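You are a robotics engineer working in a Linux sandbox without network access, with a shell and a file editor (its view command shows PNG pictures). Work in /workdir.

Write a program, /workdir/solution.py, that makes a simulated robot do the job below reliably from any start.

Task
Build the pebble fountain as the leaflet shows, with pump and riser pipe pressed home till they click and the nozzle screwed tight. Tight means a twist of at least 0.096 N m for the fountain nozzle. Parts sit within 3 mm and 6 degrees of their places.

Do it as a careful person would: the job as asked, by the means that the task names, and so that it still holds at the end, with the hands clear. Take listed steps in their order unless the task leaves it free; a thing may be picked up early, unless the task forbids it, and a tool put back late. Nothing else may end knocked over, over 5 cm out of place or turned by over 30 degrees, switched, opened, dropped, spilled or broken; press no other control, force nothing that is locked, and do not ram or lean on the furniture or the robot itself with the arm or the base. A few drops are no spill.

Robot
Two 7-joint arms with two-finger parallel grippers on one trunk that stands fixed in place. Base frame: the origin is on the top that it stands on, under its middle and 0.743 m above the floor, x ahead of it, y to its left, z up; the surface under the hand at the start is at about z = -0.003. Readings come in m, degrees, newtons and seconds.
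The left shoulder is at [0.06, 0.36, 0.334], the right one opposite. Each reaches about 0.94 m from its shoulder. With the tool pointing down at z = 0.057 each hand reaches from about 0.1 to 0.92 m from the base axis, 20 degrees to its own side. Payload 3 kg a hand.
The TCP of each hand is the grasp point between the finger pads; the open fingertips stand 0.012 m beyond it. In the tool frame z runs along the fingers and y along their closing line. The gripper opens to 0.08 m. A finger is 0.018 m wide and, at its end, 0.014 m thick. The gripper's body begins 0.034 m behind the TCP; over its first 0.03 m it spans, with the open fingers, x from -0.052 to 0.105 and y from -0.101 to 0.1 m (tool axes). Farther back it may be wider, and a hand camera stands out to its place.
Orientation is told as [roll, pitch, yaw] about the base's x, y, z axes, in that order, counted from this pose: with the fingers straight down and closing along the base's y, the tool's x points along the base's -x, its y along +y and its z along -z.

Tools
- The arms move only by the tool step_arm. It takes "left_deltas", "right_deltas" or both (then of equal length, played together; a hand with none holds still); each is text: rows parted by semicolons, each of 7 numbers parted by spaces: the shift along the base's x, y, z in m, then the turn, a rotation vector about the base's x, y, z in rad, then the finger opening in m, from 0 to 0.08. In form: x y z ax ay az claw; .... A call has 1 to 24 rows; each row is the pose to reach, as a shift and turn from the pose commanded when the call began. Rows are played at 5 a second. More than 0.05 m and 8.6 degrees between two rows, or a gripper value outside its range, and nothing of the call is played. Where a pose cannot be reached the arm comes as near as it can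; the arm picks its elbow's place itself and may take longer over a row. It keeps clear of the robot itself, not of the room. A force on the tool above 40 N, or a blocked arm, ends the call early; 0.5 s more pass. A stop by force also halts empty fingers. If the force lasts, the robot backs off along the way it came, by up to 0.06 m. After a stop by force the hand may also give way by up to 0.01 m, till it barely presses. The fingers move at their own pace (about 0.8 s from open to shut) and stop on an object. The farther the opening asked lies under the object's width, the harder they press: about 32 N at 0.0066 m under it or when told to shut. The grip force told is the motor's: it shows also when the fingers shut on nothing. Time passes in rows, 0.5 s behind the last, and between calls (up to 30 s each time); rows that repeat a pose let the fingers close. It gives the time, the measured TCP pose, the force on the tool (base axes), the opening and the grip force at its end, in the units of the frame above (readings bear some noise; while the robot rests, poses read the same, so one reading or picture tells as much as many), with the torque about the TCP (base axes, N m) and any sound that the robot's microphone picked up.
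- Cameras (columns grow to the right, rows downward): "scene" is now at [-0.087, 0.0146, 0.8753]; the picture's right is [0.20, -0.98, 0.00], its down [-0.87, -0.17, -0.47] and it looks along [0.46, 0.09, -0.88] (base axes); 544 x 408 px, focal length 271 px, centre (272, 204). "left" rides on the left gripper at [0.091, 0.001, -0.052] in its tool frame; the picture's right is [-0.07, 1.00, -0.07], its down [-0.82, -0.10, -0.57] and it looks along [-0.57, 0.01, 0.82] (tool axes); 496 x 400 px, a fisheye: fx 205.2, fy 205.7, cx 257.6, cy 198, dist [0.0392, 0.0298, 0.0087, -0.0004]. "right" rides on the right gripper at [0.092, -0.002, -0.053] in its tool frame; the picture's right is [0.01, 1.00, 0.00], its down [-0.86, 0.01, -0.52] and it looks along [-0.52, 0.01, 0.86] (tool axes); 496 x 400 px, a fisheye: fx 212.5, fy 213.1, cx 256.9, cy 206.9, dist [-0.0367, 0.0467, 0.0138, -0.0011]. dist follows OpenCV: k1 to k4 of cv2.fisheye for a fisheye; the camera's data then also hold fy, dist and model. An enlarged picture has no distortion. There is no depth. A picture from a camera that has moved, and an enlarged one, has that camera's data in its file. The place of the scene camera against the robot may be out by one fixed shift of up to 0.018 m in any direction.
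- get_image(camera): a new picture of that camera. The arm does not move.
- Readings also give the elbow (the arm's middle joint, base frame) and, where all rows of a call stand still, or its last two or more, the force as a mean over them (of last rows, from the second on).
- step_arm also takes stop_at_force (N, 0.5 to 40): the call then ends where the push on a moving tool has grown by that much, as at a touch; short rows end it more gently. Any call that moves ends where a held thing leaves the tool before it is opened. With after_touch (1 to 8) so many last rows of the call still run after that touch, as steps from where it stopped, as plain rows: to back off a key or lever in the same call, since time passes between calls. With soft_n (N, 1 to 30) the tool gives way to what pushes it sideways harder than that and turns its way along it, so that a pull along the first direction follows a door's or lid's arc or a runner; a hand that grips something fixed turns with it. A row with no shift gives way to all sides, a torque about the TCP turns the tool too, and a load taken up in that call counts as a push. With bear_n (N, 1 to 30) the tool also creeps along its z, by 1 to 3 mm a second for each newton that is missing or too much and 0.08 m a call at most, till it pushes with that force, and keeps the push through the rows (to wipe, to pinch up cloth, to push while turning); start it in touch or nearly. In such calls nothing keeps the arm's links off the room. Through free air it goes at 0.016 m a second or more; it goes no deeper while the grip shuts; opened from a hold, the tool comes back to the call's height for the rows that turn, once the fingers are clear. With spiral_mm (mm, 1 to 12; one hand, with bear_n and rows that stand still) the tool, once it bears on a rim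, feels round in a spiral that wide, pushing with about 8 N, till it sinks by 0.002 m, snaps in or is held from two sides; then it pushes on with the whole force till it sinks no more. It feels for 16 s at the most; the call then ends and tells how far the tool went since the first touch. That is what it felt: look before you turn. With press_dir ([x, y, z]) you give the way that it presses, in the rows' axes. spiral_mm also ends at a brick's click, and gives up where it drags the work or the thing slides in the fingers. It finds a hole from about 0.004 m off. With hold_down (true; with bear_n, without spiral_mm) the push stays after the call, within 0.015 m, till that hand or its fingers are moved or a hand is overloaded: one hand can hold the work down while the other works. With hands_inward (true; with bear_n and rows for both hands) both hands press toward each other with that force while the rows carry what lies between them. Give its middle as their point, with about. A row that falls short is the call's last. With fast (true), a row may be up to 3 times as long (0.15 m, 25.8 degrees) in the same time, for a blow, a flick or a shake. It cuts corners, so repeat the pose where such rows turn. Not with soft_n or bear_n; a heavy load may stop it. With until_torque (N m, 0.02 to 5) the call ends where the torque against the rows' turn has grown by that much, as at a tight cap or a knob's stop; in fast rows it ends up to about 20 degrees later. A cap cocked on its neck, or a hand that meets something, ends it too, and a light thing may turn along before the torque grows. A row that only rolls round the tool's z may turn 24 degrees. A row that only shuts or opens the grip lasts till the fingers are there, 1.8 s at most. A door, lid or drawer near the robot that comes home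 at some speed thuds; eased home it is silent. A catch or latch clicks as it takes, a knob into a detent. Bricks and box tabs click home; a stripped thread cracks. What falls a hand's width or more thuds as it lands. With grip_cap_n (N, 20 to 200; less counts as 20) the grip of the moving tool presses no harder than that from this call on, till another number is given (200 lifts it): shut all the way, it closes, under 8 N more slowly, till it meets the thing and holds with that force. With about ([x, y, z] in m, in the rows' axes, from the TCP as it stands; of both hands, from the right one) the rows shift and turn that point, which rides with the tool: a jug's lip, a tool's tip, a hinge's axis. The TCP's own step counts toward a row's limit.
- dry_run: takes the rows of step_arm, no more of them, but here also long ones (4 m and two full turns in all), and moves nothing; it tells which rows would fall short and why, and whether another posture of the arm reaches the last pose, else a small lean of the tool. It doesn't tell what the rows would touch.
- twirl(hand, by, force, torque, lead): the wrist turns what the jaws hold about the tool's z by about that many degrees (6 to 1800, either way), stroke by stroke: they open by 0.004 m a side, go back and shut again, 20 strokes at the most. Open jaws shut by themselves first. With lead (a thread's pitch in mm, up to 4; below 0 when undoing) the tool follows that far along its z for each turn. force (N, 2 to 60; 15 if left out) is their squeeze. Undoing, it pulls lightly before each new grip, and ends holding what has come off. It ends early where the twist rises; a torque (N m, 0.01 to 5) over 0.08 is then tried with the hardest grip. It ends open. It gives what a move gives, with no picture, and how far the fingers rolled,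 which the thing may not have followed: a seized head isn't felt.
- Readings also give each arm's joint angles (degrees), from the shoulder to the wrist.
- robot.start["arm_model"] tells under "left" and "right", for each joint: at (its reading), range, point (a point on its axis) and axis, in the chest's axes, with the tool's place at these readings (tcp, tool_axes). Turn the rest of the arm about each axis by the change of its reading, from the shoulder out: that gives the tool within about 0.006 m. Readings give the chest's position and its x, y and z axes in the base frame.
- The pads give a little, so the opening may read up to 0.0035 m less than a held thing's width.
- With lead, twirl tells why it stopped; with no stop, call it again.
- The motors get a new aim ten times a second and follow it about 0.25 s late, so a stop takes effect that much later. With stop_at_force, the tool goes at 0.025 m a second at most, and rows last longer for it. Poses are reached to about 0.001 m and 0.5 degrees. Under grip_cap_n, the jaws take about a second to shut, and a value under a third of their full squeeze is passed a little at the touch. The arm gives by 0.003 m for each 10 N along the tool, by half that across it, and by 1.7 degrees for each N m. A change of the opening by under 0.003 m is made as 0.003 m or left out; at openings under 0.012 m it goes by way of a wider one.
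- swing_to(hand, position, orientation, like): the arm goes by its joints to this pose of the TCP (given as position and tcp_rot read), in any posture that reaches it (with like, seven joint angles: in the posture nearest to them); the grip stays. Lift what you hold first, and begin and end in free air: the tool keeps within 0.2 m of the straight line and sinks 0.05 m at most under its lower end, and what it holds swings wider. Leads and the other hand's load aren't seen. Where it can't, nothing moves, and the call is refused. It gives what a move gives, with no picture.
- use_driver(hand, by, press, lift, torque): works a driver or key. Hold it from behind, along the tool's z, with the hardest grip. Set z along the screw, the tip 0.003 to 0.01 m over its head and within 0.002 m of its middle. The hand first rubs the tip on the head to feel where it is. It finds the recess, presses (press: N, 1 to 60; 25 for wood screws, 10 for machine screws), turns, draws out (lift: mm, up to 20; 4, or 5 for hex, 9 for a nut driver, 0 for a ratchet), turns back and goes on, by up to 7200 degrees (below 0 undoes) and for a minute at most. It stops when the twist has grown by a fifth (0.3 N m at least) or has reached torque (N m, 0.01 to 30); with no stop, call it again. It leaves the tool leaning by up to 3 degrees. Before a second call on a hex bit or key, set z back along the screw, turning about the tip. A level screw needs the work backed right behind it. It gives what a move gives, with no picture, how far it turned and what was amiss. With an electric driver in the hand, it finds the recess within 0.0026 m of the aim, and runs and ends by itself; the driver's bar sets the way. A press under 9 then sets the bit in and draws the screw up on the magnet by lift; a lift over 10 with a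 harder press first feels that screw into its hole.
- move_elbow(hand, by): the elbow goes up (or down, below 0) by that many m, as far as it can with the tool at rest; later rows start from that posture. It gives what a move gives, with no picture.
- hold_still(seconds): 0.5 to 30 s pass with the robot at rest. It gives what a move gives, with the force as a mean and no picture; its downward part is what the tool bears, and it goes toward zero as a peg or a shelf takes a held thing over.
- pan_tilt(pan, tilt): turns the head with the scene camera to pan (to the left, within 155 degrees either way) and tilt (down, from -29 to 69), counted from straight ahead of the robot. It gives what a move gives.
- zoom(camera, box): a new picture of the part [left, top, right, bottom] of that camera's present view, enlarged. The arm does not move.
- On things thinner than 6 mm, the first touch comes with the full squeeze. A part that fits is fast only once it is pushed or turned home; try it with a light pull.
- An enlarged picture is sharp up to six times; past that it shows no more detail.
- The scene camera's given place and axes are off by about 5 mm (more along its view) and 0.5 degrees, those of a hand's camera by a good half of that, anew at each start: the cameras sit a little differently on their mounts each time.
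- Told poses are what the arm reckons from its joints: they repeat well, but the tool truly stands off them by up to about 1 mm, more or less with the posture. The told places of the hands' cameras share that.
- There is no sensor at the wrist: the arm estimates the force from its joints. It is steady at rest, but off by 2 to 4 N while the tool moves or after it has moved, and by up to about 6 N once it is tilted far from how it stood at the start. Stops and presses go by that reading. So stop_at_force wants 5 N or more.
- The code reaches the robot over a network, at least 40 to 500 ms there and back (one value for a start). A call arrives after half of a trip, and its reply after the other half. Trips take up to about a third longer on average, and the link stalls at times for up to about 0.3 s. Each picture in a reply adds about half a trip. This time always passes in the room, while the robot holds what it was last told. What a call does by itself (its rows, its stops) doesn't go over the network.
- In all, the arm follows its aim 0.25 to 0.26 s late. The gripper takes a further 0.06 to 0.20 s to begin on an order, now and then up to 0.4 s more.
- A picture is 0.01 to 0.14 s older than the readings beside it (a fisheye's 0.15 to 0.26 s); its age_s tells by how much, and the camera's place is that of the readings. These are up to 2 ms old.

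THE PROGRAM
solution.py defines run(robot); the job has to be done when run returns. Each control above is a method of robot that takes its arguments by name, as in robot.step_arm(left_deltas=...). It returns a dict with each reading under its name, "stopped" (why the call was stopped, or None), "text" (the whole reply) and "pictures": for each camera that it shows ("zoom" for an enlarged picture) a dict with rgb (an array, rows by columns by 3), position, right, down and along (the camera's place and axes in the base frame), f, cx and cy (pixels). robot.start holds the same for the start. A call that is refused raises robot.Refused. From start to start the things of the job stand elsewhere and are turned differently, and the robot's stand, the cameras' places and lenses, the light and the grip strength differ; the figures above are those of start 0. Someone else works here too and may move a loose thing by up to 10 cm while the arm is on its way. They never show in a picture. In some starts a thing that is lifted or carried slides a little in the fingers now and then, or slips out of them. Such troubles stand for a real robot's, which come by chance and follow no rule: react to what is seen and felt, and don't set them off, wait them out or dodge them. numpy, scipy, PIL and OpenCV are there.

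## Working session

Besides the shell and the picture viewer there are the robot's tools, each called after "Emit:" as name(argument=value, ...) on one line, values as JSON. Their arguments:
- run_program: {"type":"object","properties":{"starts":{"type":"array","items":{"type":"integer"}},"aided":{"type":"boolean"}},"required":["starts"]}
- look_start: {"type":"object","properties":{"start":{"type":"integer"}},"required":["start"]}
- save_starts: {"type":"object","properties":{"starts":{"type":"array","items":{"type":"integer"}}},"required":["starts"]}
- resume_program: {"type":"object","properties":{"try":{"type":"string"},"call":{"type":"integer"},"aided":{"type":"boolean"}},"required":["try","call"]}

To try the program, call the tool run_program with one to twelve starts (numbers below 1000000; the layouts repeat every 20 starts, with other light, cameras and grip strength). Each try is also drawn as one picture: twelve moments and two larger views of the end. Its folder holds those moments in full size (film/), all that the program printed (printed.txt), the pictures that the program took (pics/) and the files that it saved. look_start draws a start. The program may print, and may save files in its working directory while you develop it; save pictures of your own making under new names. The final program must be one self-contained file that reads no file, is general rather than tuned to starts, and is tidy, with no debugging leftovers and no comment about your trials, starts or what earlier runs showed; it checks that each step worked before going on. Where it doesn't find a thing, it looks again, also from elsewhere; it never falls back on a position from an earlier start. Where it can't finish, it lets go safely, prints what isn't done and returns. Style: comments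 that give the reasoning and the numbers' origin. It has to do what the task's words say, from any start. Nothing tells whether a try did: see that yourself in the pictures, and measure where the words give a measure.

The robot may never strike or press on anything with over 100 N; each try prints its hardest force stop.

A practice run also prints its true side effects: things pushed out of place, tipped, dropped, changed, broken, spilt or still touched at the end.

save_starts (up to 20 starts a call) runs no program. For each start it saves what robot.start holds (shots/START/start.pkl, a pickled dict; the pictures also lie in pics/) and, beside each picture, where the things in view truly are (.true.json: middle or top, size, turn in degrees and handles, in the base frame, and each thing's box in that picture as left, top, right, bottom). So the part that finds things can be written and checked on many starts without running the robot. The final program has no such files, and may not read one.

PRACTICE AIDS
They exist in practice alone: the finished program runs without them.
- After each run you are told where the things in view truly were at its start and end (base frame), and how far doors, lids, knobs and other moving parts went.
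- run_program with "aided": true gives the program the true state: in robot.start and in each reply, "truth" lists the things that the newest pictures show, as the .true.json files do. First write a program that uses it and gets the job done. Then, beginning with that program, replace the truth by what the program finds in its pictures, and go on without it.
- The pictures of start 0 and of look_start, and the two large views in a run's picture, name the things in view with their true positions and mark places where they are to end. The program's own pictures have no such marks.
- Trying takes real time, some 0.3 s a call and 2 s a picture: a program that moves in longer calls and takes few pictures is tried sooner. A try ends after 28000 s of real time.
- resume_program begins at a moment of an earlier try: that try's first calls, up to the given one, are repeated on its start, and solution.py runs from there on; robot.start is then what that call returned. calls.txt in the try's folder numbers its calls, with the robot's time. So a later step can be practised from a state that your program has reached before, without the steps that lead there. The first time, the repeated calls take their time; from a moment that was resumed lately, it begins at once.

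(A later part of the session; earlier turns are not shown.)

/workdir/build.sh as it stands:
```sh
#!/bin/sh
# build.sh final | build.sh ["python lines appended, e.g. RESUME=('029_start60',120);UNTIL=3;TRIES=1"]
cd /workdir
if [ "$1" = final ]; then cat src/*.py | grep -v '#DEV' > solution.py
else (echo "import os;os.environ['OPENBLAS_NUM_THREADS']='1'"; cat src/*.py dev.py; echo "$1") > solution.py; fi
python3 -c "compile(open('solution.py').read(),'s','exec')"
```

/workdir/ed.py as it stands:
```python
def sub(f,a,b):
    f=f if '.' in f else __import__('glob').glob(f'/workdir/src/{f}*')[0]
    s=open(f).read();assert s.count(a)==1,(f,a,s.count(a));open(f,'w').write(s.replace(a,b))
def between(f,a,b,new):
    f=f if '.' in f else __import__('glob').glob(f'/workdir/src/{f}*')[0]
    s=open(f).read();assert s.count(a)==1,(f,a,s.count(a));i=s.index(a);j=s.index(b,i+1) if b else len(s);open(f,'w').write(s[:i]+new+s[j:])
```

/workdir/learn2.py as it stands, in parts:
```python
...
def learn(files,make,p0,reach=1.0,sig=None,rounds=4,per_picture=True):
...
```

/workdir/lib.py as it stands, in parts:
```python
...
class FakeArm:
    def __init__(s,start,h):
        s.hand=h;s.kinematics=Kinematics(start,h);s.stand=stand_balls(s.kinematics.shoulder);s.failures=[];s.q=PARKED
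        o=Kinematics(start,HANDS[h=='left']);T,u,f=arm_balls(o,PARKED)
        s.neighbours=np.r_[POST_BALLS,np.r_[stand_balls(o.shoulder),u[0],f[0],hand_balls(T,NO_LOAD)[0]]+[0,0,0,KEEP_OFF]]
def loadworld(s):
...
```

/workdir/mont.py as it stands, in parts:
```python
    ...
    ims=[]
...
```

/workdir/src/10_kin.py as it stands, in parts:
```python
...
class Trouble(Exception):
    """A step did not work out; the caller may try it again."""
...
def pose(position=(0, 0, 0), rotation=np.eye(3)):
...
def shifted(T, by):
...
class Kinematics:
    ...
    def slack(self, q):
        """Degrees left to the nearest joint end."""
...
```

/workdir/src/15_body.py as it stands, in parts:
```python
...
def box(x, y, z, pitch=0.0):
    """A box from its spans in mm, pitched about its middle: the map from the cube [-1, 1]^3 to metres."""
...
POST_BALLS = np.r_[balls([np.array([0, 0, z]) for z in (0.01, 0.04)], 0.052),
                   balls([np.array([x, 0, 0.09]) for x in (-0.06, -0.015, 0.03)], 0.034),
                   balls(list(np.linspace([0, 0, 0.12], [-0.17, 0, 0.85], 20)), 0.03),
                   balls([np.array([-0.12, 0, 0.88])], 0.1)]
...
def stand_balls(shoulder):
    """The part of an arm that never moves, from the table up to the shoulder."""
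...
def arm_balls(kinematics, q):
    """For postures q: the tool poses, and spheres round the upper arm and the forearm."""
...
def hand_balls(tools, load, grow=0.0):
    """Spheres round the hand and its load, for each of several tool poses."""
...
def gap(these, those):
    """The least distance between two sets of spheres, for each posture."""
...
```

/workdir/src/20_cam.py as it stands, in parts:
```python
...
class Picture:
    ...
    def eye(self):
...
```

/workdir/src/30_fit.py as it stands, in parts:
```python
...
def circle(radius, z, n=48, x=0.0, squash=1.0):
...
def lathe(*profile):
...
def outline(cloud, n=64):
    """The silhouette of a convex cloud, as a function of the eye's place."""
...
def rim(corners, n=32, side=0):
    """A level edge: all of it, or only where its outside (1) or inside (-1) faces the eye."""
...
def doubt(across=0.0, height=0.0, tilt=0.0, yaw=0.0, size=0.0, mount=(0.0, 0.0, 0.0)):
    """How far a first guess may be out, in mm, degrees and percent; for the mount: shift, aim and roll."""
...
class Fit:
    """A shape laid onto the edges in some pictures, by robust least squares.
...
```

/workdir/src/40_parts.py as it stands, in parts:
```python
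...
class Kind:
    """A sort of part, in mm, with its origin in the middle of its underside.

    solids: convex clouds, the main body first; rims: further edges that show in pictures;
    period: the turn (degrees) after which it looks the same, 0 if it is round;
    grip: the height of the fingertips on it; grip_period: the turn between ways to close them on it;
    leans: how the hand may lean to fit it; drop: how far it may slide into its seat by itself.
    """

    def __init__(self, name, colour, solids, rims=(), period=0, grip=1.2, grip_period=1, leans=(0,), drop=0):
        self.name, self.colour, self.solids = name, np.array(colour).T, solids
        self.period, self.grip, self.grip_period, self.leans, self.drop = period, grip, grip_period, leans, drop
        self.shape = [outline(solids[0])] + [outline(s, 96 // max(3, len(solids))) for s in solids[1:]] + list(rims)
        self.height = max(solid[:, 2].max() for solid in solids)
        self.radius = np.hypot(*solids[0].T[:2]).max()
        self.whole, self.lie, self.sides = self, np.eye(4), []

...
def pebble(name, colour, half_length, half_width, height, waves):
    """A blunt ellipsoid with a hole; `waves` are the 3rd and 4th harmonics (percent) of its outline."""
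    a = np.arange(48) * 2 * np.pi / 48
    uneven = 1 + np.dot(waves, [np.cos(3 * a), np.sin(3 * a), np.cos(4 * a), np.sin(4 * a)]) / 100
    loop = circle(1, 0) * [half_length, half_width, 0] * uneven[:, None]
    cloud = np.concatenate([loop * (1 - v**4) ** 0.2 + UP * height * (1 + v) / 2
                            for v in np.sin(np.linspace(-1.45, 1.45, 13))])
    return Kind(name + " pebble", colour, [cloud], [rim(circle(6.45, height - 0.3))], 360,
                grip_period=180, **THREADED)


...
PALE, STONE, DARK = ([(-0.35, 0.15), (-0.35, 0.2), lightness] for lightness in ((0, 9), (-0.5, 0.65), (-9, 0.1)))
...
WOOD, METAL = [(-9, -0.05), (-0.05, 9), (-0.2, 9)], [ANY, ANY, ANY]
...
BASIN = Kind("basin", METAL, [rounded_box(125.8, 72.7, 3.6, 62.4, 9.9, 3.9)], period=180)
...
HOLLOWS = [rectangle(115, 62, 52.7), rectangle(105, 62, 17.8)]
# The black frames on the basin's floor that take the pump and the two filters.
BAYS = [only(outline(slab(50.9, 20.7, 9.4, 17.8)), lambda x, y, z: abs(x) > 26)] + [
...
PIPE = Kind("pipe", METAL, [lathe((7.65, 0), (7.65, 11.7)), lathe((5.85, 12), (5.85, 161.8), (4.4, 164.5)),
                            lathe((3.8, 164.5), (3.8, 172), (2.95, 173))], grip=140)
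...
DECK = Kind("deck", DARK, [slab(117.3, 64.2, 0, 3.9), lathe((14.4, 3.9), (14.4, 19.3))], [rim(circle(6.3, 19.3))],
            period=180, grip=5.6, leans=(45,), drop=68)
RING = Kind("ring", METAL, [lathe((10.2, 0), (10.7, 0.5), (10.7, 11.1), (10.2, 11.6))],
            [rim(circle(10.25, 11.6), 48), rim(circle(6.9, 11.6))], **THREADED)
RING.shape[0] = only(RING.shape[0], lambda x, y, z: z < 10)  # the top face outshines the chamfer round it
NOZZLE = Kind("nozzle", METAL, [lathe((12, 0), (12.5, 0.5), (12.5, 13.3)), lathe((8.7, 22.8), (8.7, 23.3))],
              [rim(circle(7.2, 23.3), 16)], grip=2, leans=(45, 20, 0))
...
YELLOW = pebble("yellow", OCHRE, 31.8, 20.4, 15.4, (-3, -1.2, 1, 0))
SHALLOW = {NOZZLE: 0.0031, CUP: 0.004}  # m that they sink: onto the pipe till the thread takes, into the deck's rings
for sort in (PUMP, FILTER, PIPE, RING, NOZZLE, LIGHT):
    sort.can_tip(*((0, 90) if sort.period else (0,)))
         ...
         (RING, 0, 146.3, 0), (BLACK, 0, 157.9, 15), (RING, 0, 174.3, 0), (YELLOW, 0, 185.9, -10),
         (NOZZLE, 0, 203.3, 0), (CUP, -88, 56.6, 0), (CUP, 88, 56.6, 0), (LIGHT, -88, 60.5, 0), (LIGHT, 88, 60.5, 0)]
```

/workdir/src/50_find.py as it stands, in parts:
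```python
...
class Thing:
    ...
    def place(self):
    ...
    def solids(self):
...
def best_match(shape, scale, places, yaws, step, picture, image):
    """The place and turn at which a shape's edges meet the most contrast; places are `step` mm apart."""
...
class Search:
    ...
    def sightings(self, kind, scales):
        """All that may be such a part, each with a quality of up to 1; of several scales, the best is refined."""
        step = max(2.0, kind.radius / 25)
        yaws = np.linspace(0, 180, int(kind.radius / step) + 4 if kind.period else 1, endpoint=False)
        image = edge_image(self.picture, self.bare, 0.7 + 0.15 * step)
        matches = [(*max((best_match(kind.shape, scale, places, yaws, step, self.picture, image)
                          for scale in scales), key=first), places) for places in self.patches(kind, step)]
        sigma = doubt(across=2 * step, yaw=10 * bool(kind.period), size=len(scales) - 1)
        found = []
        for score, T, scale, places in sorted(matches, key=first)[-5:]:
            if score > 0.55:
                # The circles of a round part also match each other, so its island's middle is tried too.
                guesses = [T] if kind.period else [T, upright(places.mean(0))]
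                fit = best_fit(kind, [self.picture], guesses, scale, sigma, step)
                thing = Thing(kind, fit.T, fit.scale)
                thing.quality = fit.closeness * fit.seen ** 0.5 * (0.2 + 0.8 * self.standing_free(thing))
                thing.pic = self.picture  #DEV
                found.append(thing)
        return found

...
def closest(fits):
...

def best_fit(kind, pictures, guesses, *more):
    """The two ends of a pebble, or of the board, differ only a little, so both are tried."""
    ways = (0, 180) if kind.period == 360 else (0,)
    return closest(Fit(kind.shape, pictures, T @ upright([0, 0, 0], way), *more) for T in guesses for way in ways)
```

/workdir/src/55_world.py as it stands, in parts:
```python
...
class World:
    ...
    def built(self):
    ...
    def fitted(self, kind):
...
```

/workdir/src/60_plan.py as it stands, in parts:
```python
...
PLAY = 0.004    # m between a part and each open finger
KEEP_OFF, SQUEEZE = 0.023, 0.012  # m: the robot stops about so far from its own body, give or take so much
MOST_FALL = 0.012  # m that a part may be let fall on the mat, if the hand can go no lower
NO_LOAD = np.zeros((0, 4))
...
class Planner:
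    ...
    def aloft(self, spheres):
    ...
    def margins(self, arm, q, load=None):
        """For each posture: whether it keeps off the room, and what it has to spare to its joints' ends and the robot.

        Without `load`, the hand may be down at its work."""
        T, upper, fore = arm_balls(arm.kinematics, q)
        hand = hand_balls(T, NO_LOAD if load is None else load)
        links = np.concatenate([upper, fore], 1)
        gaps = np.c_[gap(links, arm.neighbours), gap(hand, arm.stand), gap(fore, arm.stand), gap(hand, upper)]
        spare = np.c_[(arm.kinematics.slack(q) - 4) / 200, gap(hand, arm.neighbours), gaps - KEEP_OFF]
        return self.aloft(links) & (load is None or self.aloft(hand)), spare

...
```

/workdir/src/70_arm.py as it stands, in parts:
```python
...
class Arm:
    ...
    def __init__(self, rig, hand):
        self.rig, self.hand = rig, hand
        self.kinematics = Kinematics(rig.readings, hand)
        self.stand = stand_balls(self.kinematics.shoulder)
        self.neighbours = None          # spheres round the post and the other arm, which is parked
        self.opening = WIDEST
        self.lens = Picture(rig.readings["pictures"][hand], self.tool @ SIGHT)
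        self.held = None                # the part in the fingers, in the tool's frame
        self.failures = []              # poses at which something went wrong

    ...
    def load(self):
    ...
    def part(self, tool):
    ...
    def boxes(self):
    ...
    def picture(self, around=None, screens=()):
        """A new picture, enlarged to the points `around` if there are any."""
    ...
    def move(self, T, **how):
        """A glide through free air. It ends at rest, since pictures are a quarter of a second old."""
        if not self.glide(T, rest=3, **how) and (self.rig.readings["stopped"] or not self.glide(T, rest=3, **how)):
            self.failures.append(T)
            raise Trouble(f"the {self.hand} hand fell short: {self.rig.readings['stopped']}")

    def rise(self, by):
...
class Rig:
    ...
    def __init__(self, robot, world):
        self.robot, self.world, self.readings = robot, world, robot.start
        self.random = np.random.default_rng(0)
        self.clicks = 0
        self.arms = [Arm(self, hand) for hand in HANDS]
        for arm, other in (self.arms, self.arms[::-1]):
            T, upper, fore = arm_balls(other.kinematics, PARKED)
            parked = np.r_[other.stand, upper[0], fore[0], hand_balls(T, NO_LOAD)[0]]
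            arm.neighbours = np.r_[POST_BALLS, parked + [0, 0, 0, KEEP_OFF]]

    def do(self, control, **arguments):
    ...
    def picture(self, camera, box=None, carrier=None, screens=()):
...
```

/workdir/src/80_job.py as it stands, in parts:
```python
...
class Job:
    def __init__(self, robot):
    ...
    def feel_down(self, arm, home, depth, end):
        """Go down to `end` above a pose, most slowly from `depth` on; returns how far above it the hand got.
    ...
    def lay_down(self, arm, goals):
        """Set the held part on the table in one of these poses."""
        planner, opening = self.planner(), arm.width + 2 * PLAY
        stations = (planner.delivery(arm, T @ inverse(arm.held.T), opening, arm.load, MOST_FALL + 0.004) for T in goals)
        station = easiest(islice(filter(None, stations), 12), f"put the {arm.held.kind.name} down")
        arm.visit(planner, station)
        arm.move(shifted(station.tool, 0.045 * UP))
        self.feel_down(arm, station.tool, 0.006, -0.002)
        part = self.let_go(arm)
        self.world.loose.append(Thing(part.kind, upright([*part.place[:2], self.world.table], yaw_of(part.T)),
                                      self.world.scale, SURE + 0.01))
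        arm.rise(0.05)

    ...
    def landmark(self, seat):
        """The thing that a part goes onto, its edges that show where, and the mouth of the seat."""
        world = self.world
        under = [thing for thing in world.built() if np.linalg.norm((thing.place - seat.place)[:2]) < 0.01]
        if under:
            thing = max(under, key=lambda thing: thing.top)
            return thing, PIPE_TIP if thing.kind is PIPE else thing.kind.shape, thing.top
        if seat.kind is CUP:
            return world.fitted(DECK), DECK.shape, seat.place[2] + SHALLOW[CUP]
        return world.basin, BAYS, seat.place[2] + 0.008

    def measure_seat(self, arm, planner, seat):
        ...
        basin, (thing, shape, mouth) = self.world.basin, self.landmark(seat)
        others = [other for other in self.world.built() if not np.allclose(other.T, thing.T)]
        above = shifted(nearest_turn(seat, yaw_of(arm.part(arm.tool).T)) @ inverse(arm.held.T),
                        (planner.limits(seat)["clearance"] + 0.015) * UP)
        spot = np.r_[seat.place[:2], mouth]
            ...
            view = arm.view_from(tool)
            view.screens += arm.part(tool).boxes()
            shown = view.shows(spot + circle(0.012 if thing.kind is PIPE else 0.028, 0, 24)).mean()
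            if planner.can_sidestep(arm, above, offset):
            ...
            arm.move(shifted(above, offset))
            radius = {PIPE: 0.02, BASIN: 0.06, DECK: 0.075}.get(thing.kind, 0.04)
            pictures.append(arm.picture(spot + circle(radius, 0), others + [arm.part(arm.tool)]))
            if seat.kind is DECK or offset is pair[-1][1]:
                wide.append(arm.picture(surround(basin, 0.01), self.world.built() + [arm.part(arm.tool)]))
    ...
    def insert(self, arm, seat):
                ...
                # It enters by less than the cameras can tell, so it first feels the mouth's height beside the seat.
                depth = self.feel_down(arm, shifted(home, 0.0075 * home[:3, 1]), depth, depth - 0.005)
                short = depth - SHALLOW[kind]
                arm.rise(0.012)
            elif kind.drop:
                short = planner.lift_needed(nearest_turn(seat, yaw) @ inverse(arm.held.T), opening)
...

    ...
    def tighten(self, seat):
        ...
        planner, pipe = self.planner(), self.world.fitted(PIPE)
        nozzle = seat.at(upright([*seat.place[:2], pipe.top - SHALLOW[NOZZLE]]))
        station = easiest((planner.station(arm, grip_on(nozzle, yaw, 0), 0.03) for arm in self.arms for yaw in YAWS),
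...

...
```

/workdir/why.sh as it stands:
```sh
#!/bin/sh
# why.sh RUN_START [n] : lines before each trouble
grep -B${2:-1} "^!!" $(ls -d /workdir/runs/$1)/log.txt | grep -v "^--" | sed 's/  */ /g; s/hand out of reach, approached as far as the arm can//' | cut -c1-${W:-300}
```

View /workdir/tmp/a.png

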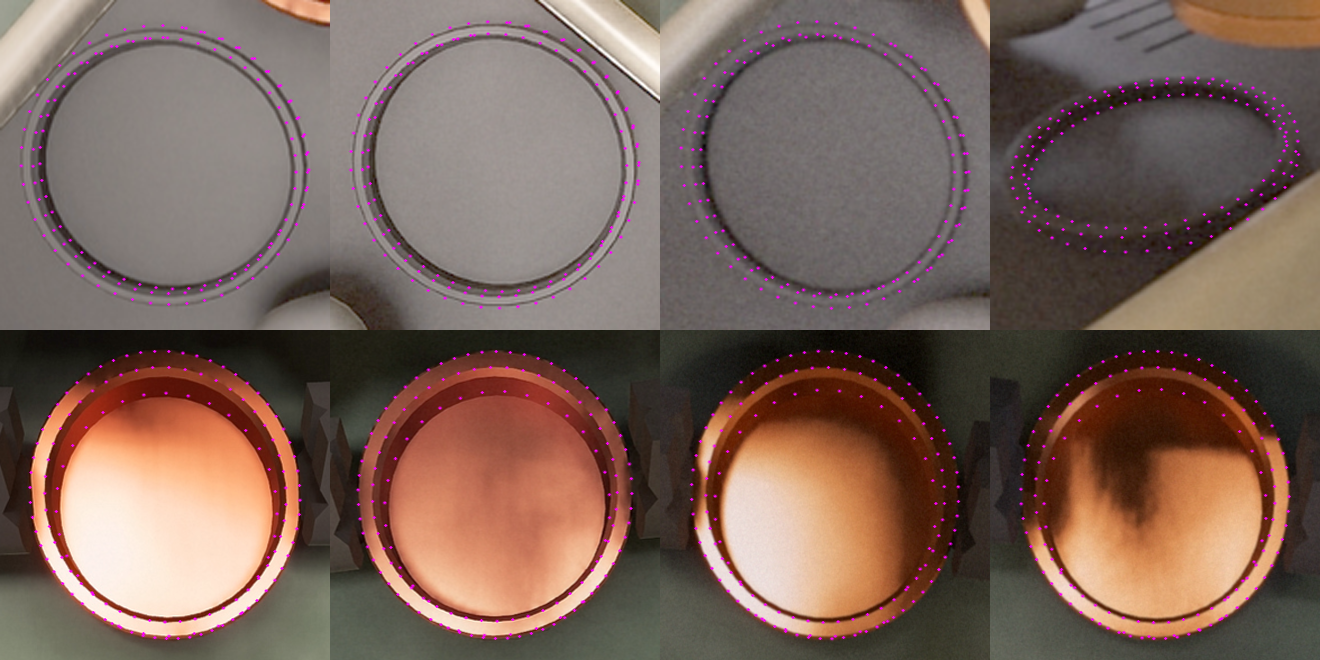

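```bash
cd /workdir && cat > tmp/q.py <<'EOF'
import learn2
from learn2 import *
lf=loadfit
def lf2(f):
    D,P=lf(f);S=pickle.load(open(sorted(glob.glob(f.rsplit('/',1)[0]+'/s*.pkl'))[-1],'rb'));z=D['T0'][2,3];e=P[0].eye;p=D['T'][:3,3]
    D['T']=shifted(D['T'],(e-p)*(z-p[2])/(e[2]-p[2]));return D,P
learn2.loadfit=lf2
g=lambda k:sorted(glob.glob(f'runs/039*/f{k}_*_take.pkl')+glob.glob(f'runs/039*/f{k}_*_examine0.pkl'))
def cup(R,ri,H,fl): return [outline(lathe((R,0),(R,H))),rim(circle(R,H),32,1),rim(circle(ri,H),48),rim(circle(ri,fl),32,-1)]
p=learn(g('1[56]'),cup,[22.2,19.85,12.6,3.3],1.5,doubt(2,.1),4)
def light(R,H): return [outline(lathe((R,0),(R,H))),rim(circle(R,H),32,1)]
p=learn(g('1[78]'),light,[18.4,15.4],1.5,doubt(2,.1),3)
def noz(R,r1,r2,r3,z3): return [outline(lathe((R-.5,0),(R,.5),(R,13.3),(r1,23.3))),rim(circle(r1,23.3),32,1),rim(circle(r2,23.3),32),rim(circle(r3,z3),24)]
p=learn(g('14'),noz,[12.5,8.7,7.2,3,17],1.5,doubt(2,.1),6)
EOF
./py tmp/q.py; ./why.sh '039*69' 5 | cut -c1-210;./why.sh '039*70' 4 | cut -c1-250 | head -5
```

```text
0 16 clo 0.542 [22.2, 19.85, 12.6, 3.3]
1 16 clo 0.549 [22.21, 19.87, 12.68, 3.14]
2 16 clo 0.550 [22.21, 19.87, 12.73, 2.99]
3 16 clo 0.552 [22.22, 19.89, 12.72, 3.0]
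0 12 clo 0.474 [18.4, 15.4]
1 12 clo 0.481 [18.33, 15.09]
2 12 clo 0.492 [18.32, 14.76]
0 6 clo 0.486 [12.5, 8.7, 7.2, 3.0, 17.0]
1 6 clo 0.662 [12.37, 8.68, 7.15, 2.9, 16.16]
2 6 clo 0.679 [12.3, 8.68, 7.14, 2.89, 15.9]
3 6 clo 0.679 [12.3, 8.68, 7.14, 2.89, 15.83]
4 6 clo 0.678 [12.29, 8.68, 7.14, 2.89, 15.82]
5 6 clo 0.679 [12.29, 8.68, 7.14, 2.89, 15.81]
264 416 take l [327.4 359.2 13.1] F [-1.0, 0.7, 0.9] w 0.0364 
265 418 jaws<take l [327.3 359.2 13.2] F [-1.1, 0.6, 0.8] w 0.0284 
 fit 04_028_take deck sup 0.76/0.56 mv [ 0.8 0.7 -1.2 -0. -0.4] at [325.6 361.6 -8.1] 99.5 sc 0.991
267 421 move<rise<take l [327.7 359.6 53.4] F [-1.6, 1.8, -1.2] w 0.0284 
268 422 withdraw<travel<visit l [327.8 358.7 75.9] F [-0.1, 0.2, -0.1] w 0.0 STOP stopped in row 1 (left hand): the held thing left the tool; the comman 
!! the deck slipped out of the fingers
456 718 swing_to<travel<visit r [214.3 -33.5 221. ] F [3.4, 1.1, 3.0] w 0.0799 
457 swing_to REFUSED it found no way there; nothing moved right [[112.4, -47.6, -62.0, 166.6, 118.3, 7.1, -39.7]] [135.6, -45.7, -98.7, 168.4, 151.8, -0.1, -59.1]
458 swing_to REFUSED it found no way there; nothing moved right [[112.4, -47.6, -62.0, 166.6, 118.3, 7.1, -39.7]] [125.2, -47.8, -81.8, 166.8, 137.3, 2.2, -52.8]
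459 719 move r [177.5 -59.3 172. ] F [3.9, 1.8, 2.9] w 0.0799 {'right ': "row 4 (row 4: the arm would meet the robot's body; short by 0.014 m and 3.0 degrees)"}
460 720 move r [177.4 -60. 171.8] F [3.9, 1.3, 2.5] w 0.0799 {'right ': "row 1 (row 1: the arm would meet the robot's body; short by 0.016 m and 3.0 degrees)"}
!! the right hand fell short: None
705 1106 move l [ 239.9 -303.4 99.7] F [1.6, 0.2, 1.7] w 0.0799 
 fit 11_073_examine0 black pebble sup 0.79/0.51 mv [-0. 0.1 -0.5 0.1] at [ 239.2 -304.5 -7.4] 84.2 sc 0.995
707 1108 move<take l [ 239. -302.9 99.5] F [1.5, 0.0, 1.7] w 0.0518 
708 1109 move<take l [ 239.9 -303.1 35.7] F [0.0, 0.4, 1.3] w 0.0518 
709 1111 take l [ 239. -303.5 22. ] F [1.3, -0.1, 0.6] w 0.0518 {'left ': "row 7 (row 7: the arm would meet the robot's body; short by 0.005 m and 0.0 degrees)"}
!! the fingers met something beside the black pebble
 fit 02_016_examine0 filter sup 0.98/0.85 mv [-0.4 -0.1 0.4 0.3] at [122.4 172.6 1.3] 19.5 sc 0.958
165 255 move<take r [123.4 171.6 119.5] F [1.2, 1.5, -0.3] w 0.0281 
166 256 move<take r [122.1 171.9 64.6] F [1.2, 1.1, 0.4] w 0.0281 {'right ': "row 3 (row 3: the arm would meet the robot's body; short by 0.006 m and 0.0 degrees)"}
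167 257 move<take r [122.2 171.9 64.8] F [1.2, 1.2, 0.6] w 0.0281 {'right ': "row 1 (row 1: the arm would meet the robot's body; short by 0.007 m and 0.0 degrees)"}
!! the right hand fell short: None
```

```bash
cd /workdir && cat > tmp/q.py <<'EOF'
exec(open('lib.py').read())
import re
for lg in sorted(glob.glob('runs/0[3-9]*/log.txt')):
  L=open(lg).read().split('\n')
  for i,l in enumerate(L):
    if l.startswith('!!') and "would meet" in L[i-1]:
        n=L[i-1].split()[0];f=lg.replace('log.txt',f't{n}.pkl')
        try: D=pickle.load(open(f,'rb'))
        except Exception: continue
        h='left' if "'left" in L[i-1] else 'right';a=FakeArm(D['start'],h);q=D['arms'][h=='right'][2]
        T,u,fo=arm_balls(a.kinematics,q);hb=hand_balls(T,NO_LOAD);out=[]
        for nm,A in (('hand',hb),('upper',u),('fore',fo)):
            for nb,B in (('post',POST_BALLS),('other',a.neighbours[len(POST_BALLS):]-[0,0,0,KEEP_OFF]),('stand',a.stand),('upper',u[0])):
                if nm=='upper' and nb in('stand','upper'): continue
                AA=A[0][5:] if (nm,nb)==('fore','upper') else A[0]
                d=np.linalg.norm(AA[:,None,:3]-B[None,:,:3],axis=2)-AA[:,None,3]-B[None,:,3];k=np.unravel_index(d.argmin(),d.shape)
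                out.append((round(1000*d.min()),nm,int(k[0]),nb,int(k[1]),AA[k[0],:3].round(2).tolist()))
        print(f[5:],h,q,sorted(out)[:2])
EOF
./py tmp/q.py; cp tmp/q.py body.py
```

```text
039_start69/t460.pkl right [116.2 -43.4 -67.1 169.9 123.3   7.7 -35.3] [(3, 'fore', 2, 'upper', 0, [0.15, -0.25, 0.41]), (76, 'fore', 7, 'stand', 5, [0.15, -0.25, 0.41])]
039_start69/t709.pkl left [  38.1   56.8   35.2  101.   -55.6   19.3 -168.5] [(26, 'hand', 4, 'other', 2, [0.17, -0.27, 0.09]), (83, 'fore', 14, 'other', 7, [0.25, -0.23, 0.23])]
039_start70/t167.pkl right [  35.    34.8   41.1  131.3  -50.7   20.2 -172.8] [(34, 'hand', 10, 'other', 3, [0.1, 0.24, 0.14]), (57, 'fore', 6, 'post', 8, [0.11, 0.03, 0.25])]
```

```bash
cd /workdir && cat > tmp/e.py <<'EOF'
from ed import *
between('40','NOZZLE = Kind','GREY = ','''NOZZLE = Kind("nozzle", METAL, [lathe((11.9, 0), (12.4, 0.5), (12.4, 13.3)), lathe((8.7, 23.2), (8.7, 23.3))],
              [rim(circle(7.15, 23.3)), rim(circle(2.9, 15.8), 12)], grip=2, leans=(45, 20, 0))
NOZZLE_PITCH = 1.25
BESIDE_STACK = (45, 30, 15, -20)
CUP = Kind("cup", METAL, [lathe((22.3, 0), (22.3, 12.7))],
           [rim(circle(22.3, 12.7), 32, 1), rim(circle(19.95, 12.7), 48), rim(circle(19.95, 3.1), 24, -1)],
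           grip=4.6, leans=BESIDE_STACK)
# The raised ring on the deck in which a cup stands.
CUP_RING = [rim(circle(radius, z), 48, side * (z == 0)) for radius, side in ((24.4, -1), (26.55, 1)) for z in (0, 3.3)]
LIGHT = Kind("tea light", PALE, [lathe((18.35, 0), (18.35, 15.4))], [rim(circle(18.35, 15.4), 32, 1)],
             grip=7, leans=BESIDE_STACK, drop=4)
''')
between('40','SHALLOW = ','for sort in','''# How far (m) two parts sink into their seats, the nozzle till its thread takes; and how far aside they surely do not.
SHALLOW = {NOZZLE: (0.0031, 0.0075), CUP: (0.0033, 0.0045)}
''')
sub('40','(CUP, -88, 56.6, 0), (CUP, 88, 56.6, 0), (LIGHT, -88, 60.5, 0), (LIGHT, 88, 60.5, 0)]','''(CUP, -89.5, 56.6, 0), (CUP, 89.5, 56.6, 0),
         (LIGHT, -89.5, 59.7, 0), (LIGHT, 89.5, 59.7, 0)]''')
sub('40','''# The black frames on''','''WALLS = [box(x, y, (10, 62)) for s in (1, -1)
         for x, y in (((119 * s, 125 * s), (-72, 72)), ((-125, 125), (66 * s, 72 * s)))]
# The black frames on''')
sub('80','return world.fitted(DECK), DECK.shape, seat.place[2] + SHALLOW[CUP]','return seat, CUP_RING, seat.place[2] + SHALLOW[CUP][0]')
sub('80','pipe.top - SHALLOW[NOZZLE]]','pipe.top - SHALLOW[NOZZLE][0]]')
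sub('80','''        others = [other for other in self.world.built() if not np.allclose(other.T, thing.T)]
''','''        others = [other for other in self.world.built() if other.top > mouth + 0.001]
        walls = [basin.T @ pose(rotation=basin.scale * np.eye(3)) @ B for B in WALLS]
''')
sub('80','''            view.screens += arm.part(tool).boxes()
''','''            view.screens += walls + [B for other in others + [arm.part(tool)] for B in other.boxes()]
''')
sub('80','''            radius = {PIPE: 0.02, BASIN: 0.06, DECK: 0.075}.get(thing.kind, 0.04)
            pictures.append(arm.picture(spot + circle(radius, 0), others + [arm.part(arm.tool)]))
''','''            radius = {PIPE: 0.02, BASIN: 0.06}.get(thing.kind, 0.04)
            pictures.append(arm.picture(spot + circle(radius, 0), others + [arm.part(arm.tool)]))
            pictures[-1].screens += walls
''')
between('80','                depth = self.feel_down(arm, shifted(home, 0.0075','            elif kind.drop','''                sink, aside = SHALLOW[kind]
                felt = self.feel_down(arm, shifted(home, aside * home[:3, 1]), depth, depth - 0.005)
                depth = np.clip(felt, depth - 0.003, depth + 0.003)
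                short = depth - sink
                arm.rise(0.012)
''')
between('60','KEEP_OFF, SQUEEZE','MOST_FALL','''KEEP_OFF, SQUEEZE = 0.036, 0.025  # m: the robot stops so far from its own body, or up to so much nearer
''')
between('60','        gaps = np.c_[gap(links','        return self.aloft(links)','''        pairs = ((links, arm.neighbour), (links, POST_BALLS), (hand, arm.neighbour), (hand, arm.stand), (hand, upper),
                 (fore, arm.stand), (fore[:, 5:], upper[:, :2]))
        gaps = np.column_stack([gap(*pair) - KEEP_OFF for pair in pairs])
        # The post's spheres are generous at its foot, where only the hand comes.
        spare = np.c_[(arm.kinematics.slack(q) - 4) / 100, 2 * gap(hand, POST_BALLS), gaps]
''')
sub('70','''            parked = np.r_[other.stand, upper[0], fore[0], hand_balls(T, NO_LOAD)[0]]
            arm.neighbours = np.r_[POST_BALLS, parked + [0, 0, 0, KEEP_OFF]]
''','''            arm.neighbour = np.r_[other.stand, upper[0], fore[0], hand_balls(T, NO_LOAD)[0]]
''')
sub('70','self.neighbours = None          # spheres round the post and the other arm, which is parked','self.neighbour = None           # spheres round the other arm, which is parked')
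sub('lib.py','s.neighbours=np.r_[POST_BALLS,np.r_[stand_balls(o.shoulder),u[0],f[0],hand_balls(T,NO_LOAD)[0]]+[0,0,0,KEEP_OFF]]','s.neighbour=np.r_[stand_balls(o.shoulder),u[0],f[0],hand_balls(T,NO_LOAD)[0]]')
sub('body.py',"a.neighbours[len(POST_BALLS):]-[0,0,0,KEEP_OFF]","a.neighbour")
sub('70','''raise Trouble(f"the {self.hand} hand fell short: {self.rig.readings['stopped']}")''','''raise Trouble(f"the {self.hand} hand fell short: {self.rig.readings['stopped'] or 'out of reach'}")''')
EOF
./py tmp/e.py; mkdir -p tmp/wb; cp tmp/w??.pkl tmp/wb/; time ./py t6.py
```

```text
41 23s miss [] [] err 6.8 low [('cup', '0.38'), ('yellow pebble', '0.38')] false filter 0.28 conf 0.61 ring/nozzle
40 25s miss ['cup'] [('candle cup', [0.118, -0.174, 0.004], 191), ('grey pebble', [0.361, -0.14, 0.006], 9)] err 7.7 low [('cup', '0.36'), ('nozzle', '0.33')] false filter 0.27 conf 1.29 ring/nozzle
42 27s miss [] [] err 4.2 low [('nozzle', '0.48'), ('cup', '0.34')] false pump 0.23 conf 0.79 ring/nozzle
43 29s miss [] [] err 5.0 low [('cup', '0.41'), ('cup', '0.39')] false filter 0.28 conf 0.86 ring/nozzle
44 26s miss [] [] err 4.8 low [('nozzle', '0.42'), ('cup', '0.37')] false pump 0.30 conf 0.78 ring/nozzle
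45 24s miss [] [] err 3.8 low [('cup', '0.28'), ('cup', '0.27')] false filter 0.28 conf 0.85 ring/nozzle
46 27s miss [] [] err 7.3 low [('deck', '0.50'), ('grey pebble', '0.44')] false pump 0.23 conf 0.81 white pebble/grey pebble
47 29s miss [] [] err 6.5 low [('cup', '0.47'), ('pipe', '0.42')] false filter 0.29 conf 0.71 ring/pipe
48 23s miss [] [] err 5.6 low [('cup', '0.44'), ('nozzle', '0.38')] false filter 0.30 conf 0.94 ring/nozzle
49 31s miss [] [] err 7.2 low [('nozzle', '0.43'), ('cup', '0.41')] false pump 0.21 conf 0.94 ring/nozzle
52 26s miss [] [] err 4.1 low [('ring', '0.44'), ('cup', '0.40')] false filter 0.25 conf 1.05 ring/nozzle
53 23s miss [] [] err 4.7 low [('pipe', '0.44'), ('deck', '0.41')] false filter 0.30 conf 0.75 ring/nozzle
54 25s miss [] [] err 5.6 low [('cup', '0.35'), ('cup', '0.35')] false pump 0.30 conf 0.79 ring/nozzle
55 31s miss [] [] err 3.5 low [('yellow pebble', '0.45'), ('cup', '0.36')] false yellow pebble 0.26 conf 0.81 ring/nozzle
56 28s miss [] [] err 5.3 low [('ring', '0.48'), ('nozzle', '0.45')] false yellow pebble 0.28 conf 0.85 ring/nozzle
57 26s miss [] [] err 4.6 low [('cup', '0.40'), ('pipe', '0.36')] false filter 0.27 conf 0.83 white pebble/grey pebble
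58 25s miss [] [] err 7.2 low [('cup', '0.42'), ('ring', '0.39')] false filter 0.29 conf 0.96 ring/nozzle
59 21s miss [] [] err 4.5 low [('nozzle', '0.42'), ('cup', '0.37')] false deck 0.19 conf 0.80 tea light/cup
real	3m59.491s
user	7m44.715s
sys	0m1.098s
```

```bash
cd /workdir && cat > tmp/e.py <<'EOF'
from ed import *
sub('40','''        self.shape = [outline(solids[0])] + [outline(s, 96 // max(3, len(solids))) for s in solids[1:]] + list(rims)
''','''        outlines = [outline(solids[0])] + [outline(solid, 96 // max(3, len(solids))) for solid in solids[1:]]
        self.rough, self.shape = [*outlines, *rims], [*outlines, *(details or rims)]
''')
sub('40','''    def __init__(self, name, colour, solids, rims=(), period=0, grip=1.2, grip_period=1, leans=(0,), drop=0):''','''    def __init__(self, name, colour, solids, rims=(), details=(), period=0, grip=1.2, grip_period=1, leans=(0,),
                 drop=0):''')
sub('40','''    solids: convex clouds, the main body first; rims: further edges that show in pictures;
''','''    solids: convex clouds, the main body first;
    rims: further edges that show from afar; details: those that show instead from close by;
''')
sub('40','[rim(circle(6.45, height - 0.3))], 360,','[rim(circle(6.45, height - 0.3))], period=360,')
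sub('40','''            [rim(circle(10.25, 11.6), 48)''','''            [rim(circle(6.5, 11.6))], [rim(circle(10.25, 11.6), 48)''')
sub('40','''              [rim(circle(7.15, 23.3)), rim(circle(2.9, 15.8), 12)], grip=2,''','''              [rim(circle(7.15, 23.3), 16)], [rim(circle(7.15, 23.3)), rim(circle(2.9, 15.8), 12)],
              grip=2,''')
sub('40','''lathe((22.3, 0), (22.3, 12.7))],
''','''lathe((22.3, 0), (22.3, 12.7))], [rim(circle(19.5, 12.7))],
''')
sub('50','''def best_fit(kind, pictures, guesses, *more):
    """The two ends of a pebble, or of the board, differ only a little, so both are tried."""
    ways = (0, 180) if kind.period == 360 else (0,)
    return closest(Fit(kind.shape, pictures''','''def best_fit(kind, pictures, guesses, *more, rough=False):
    """The two ends of a pebble, or of the board, differ only a little, so both are tried."""
    shape, ways = kind.rough if rough else kind.shape, (0, 180) if kind.period == 360 else (0,)
    return closest(Fit(shape, pictures''')
sub('50','best_match(kind.shape, scale, places, yaws, step, self.picture','best_match(kind.rough, scale, places, yaws, step, self.picture')
sub('50','guesses, scale, sigma, step)','guesses, scale, sigma, step, rough=True)')
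EOF
./py tmp/e.py; time ./py t6.py | sed 's/\[\] //g; s/[(),]//g'
```

```text
41 23s miss err 6.8 low ['ring' '0.46' 'yellow pebble' '0.38'] false filter 0.28 conf 0.58 ring/nozzle
40 26s miss ['candle cup' [0.118 -0.174 0.004] 192 'grey pebble' [0.361 -0.14 0.006] 9] err 7.7 low ['nozzle' '0.35' 'cup' '0.15'] false filter 0.27 conf 1.40 ring/nozzle
42 26s miss err 4.2 low ['yellow pebble' '0.50' 'cup' '0.38'] false ring 0.24 conf 0.81 ring/nozzle
43 27s miss err 5.0 low ['white pebble' '0.49' 'ring' '0.47'] false filter 0.28 conf 0.85 ring/nozzle
44 24s miss ['spacer ring' [0.317 0.509 0.0] 78] err 4.8 low ['yellow pebble' '0.43' 'nozzle' '0.41'] false ring 0.48 conf 1.04 ring/nozzle
45 22s miss err 3.8 low ['ring' '0.34' 'cup' '0.24'] false filter 0.28 conf 0.96 tea light/cup
46 25s miss err 7.3 low ['deck' '0.50' 'grey pebble' '0.44'] false pump 0.23 conf 0.81 white pebble/grey pebble
47 25s miss err 6.2 low ['cup' '0.50' 'pipe' '0.42'] false filter 0.29 conf 0.97 ring/nozzle
48 21s miss err 5.6 low ['nozzle' '0.47' 'pipe' '0.45'] false filter 0.30 conf 0.70 ring/nozzle
49 28s miss err 7.2 low ['ring' '0.48' 'ring' '0.47'] false pump 0.21 conf 0.92 ring/nozzle
52 26s miss err 4.1 low ['grey pebble' '0.45' 'ring' '0.44'] false filter 0.25 conf 0.81 ring/nozzle
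53 23s miss err 4.7 low ['pipe' '0.44' 'deck' '0.41'] false filter 0.30 conf 0.76 ring/nozzle
54 24s miss err 5.6 low ['ring' '0.43' 'pipe' '0.42'] false pump 0.30 conf 0.84 ring/nozzle
55 29s miss err 3.5 low ['white pebble' '0.46' 'yellow pebble' '0.45'] false yellow pebble 0.26 conf 0.82 ring/nozzle
56 26s miss err 4.0 low ['ring' '0.53' 'pipe' '0.50'] false yellow pebble 0.28 conf 0.84 ring/nozzle
57 24s miss err 4.6 low ['grey pebble' '0.48' 'pipe' '0.36'] false filter 0.27 conf 0.83 white pebble/grey pebble
58 23s miss err 7.2 low ['ring' '0.46' 'ring' '0.42'] false filter 0.29 conf 0.89 ring/nozzle
59 20s miss err 4.5 low ['yellow pebble' '0.47' 'pipe' '0.44'] false deck 0.19 conf 0.65 tea light/grey pebble
real	3m44.706s
user	7m19.302s
sys	0m1.144s
```

```bash
cd /workdir && ./py t8.py | awk '{s=$1; for(i=3;i<=NF;i++){split($i,a,":"); if($i~/^XX/ || $i~/^S/ || a[2]>11) s=s" "(i-3)"="$i}; print s}'; ./build.sh "TRIES=4"
```

```text
40 16=XXcup
41 7=Sl10:21 11=Sl20:19 13=Sl20:22
43 5=Sr0:13
42 1=Sl10:21 2=Sr45:25
45 1=r0:14 2=Sr45:17
46
44 2=Sr20:21 10=XXring 11=l45:14 13=Sl10:22 16=r20:17
48 2=Sr20:17 7=Sr10:16
47 0=Sl10:18 5=Sl10:24 7=Sl0:14 11=Sl10:22
49 2=Sl0:10 7=Sl0:11 9=Sr10:15
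52 1=Sl10:14 2=Sl45:22 5=Sl10:32 9=Sl20:20
53 2=Sl20:18 7=Sl30:25 9=Sl0:16
54 0=Sr30:18 5=Sl30:36 12=r20:12 14=Sl20:14
55 0=Sr10:17
57
56 5=Sl0:18 7=Sr10:26
58 7=Sl45:30
59 2=Sr20:13 5=l45:14 13=Sl20:18
```

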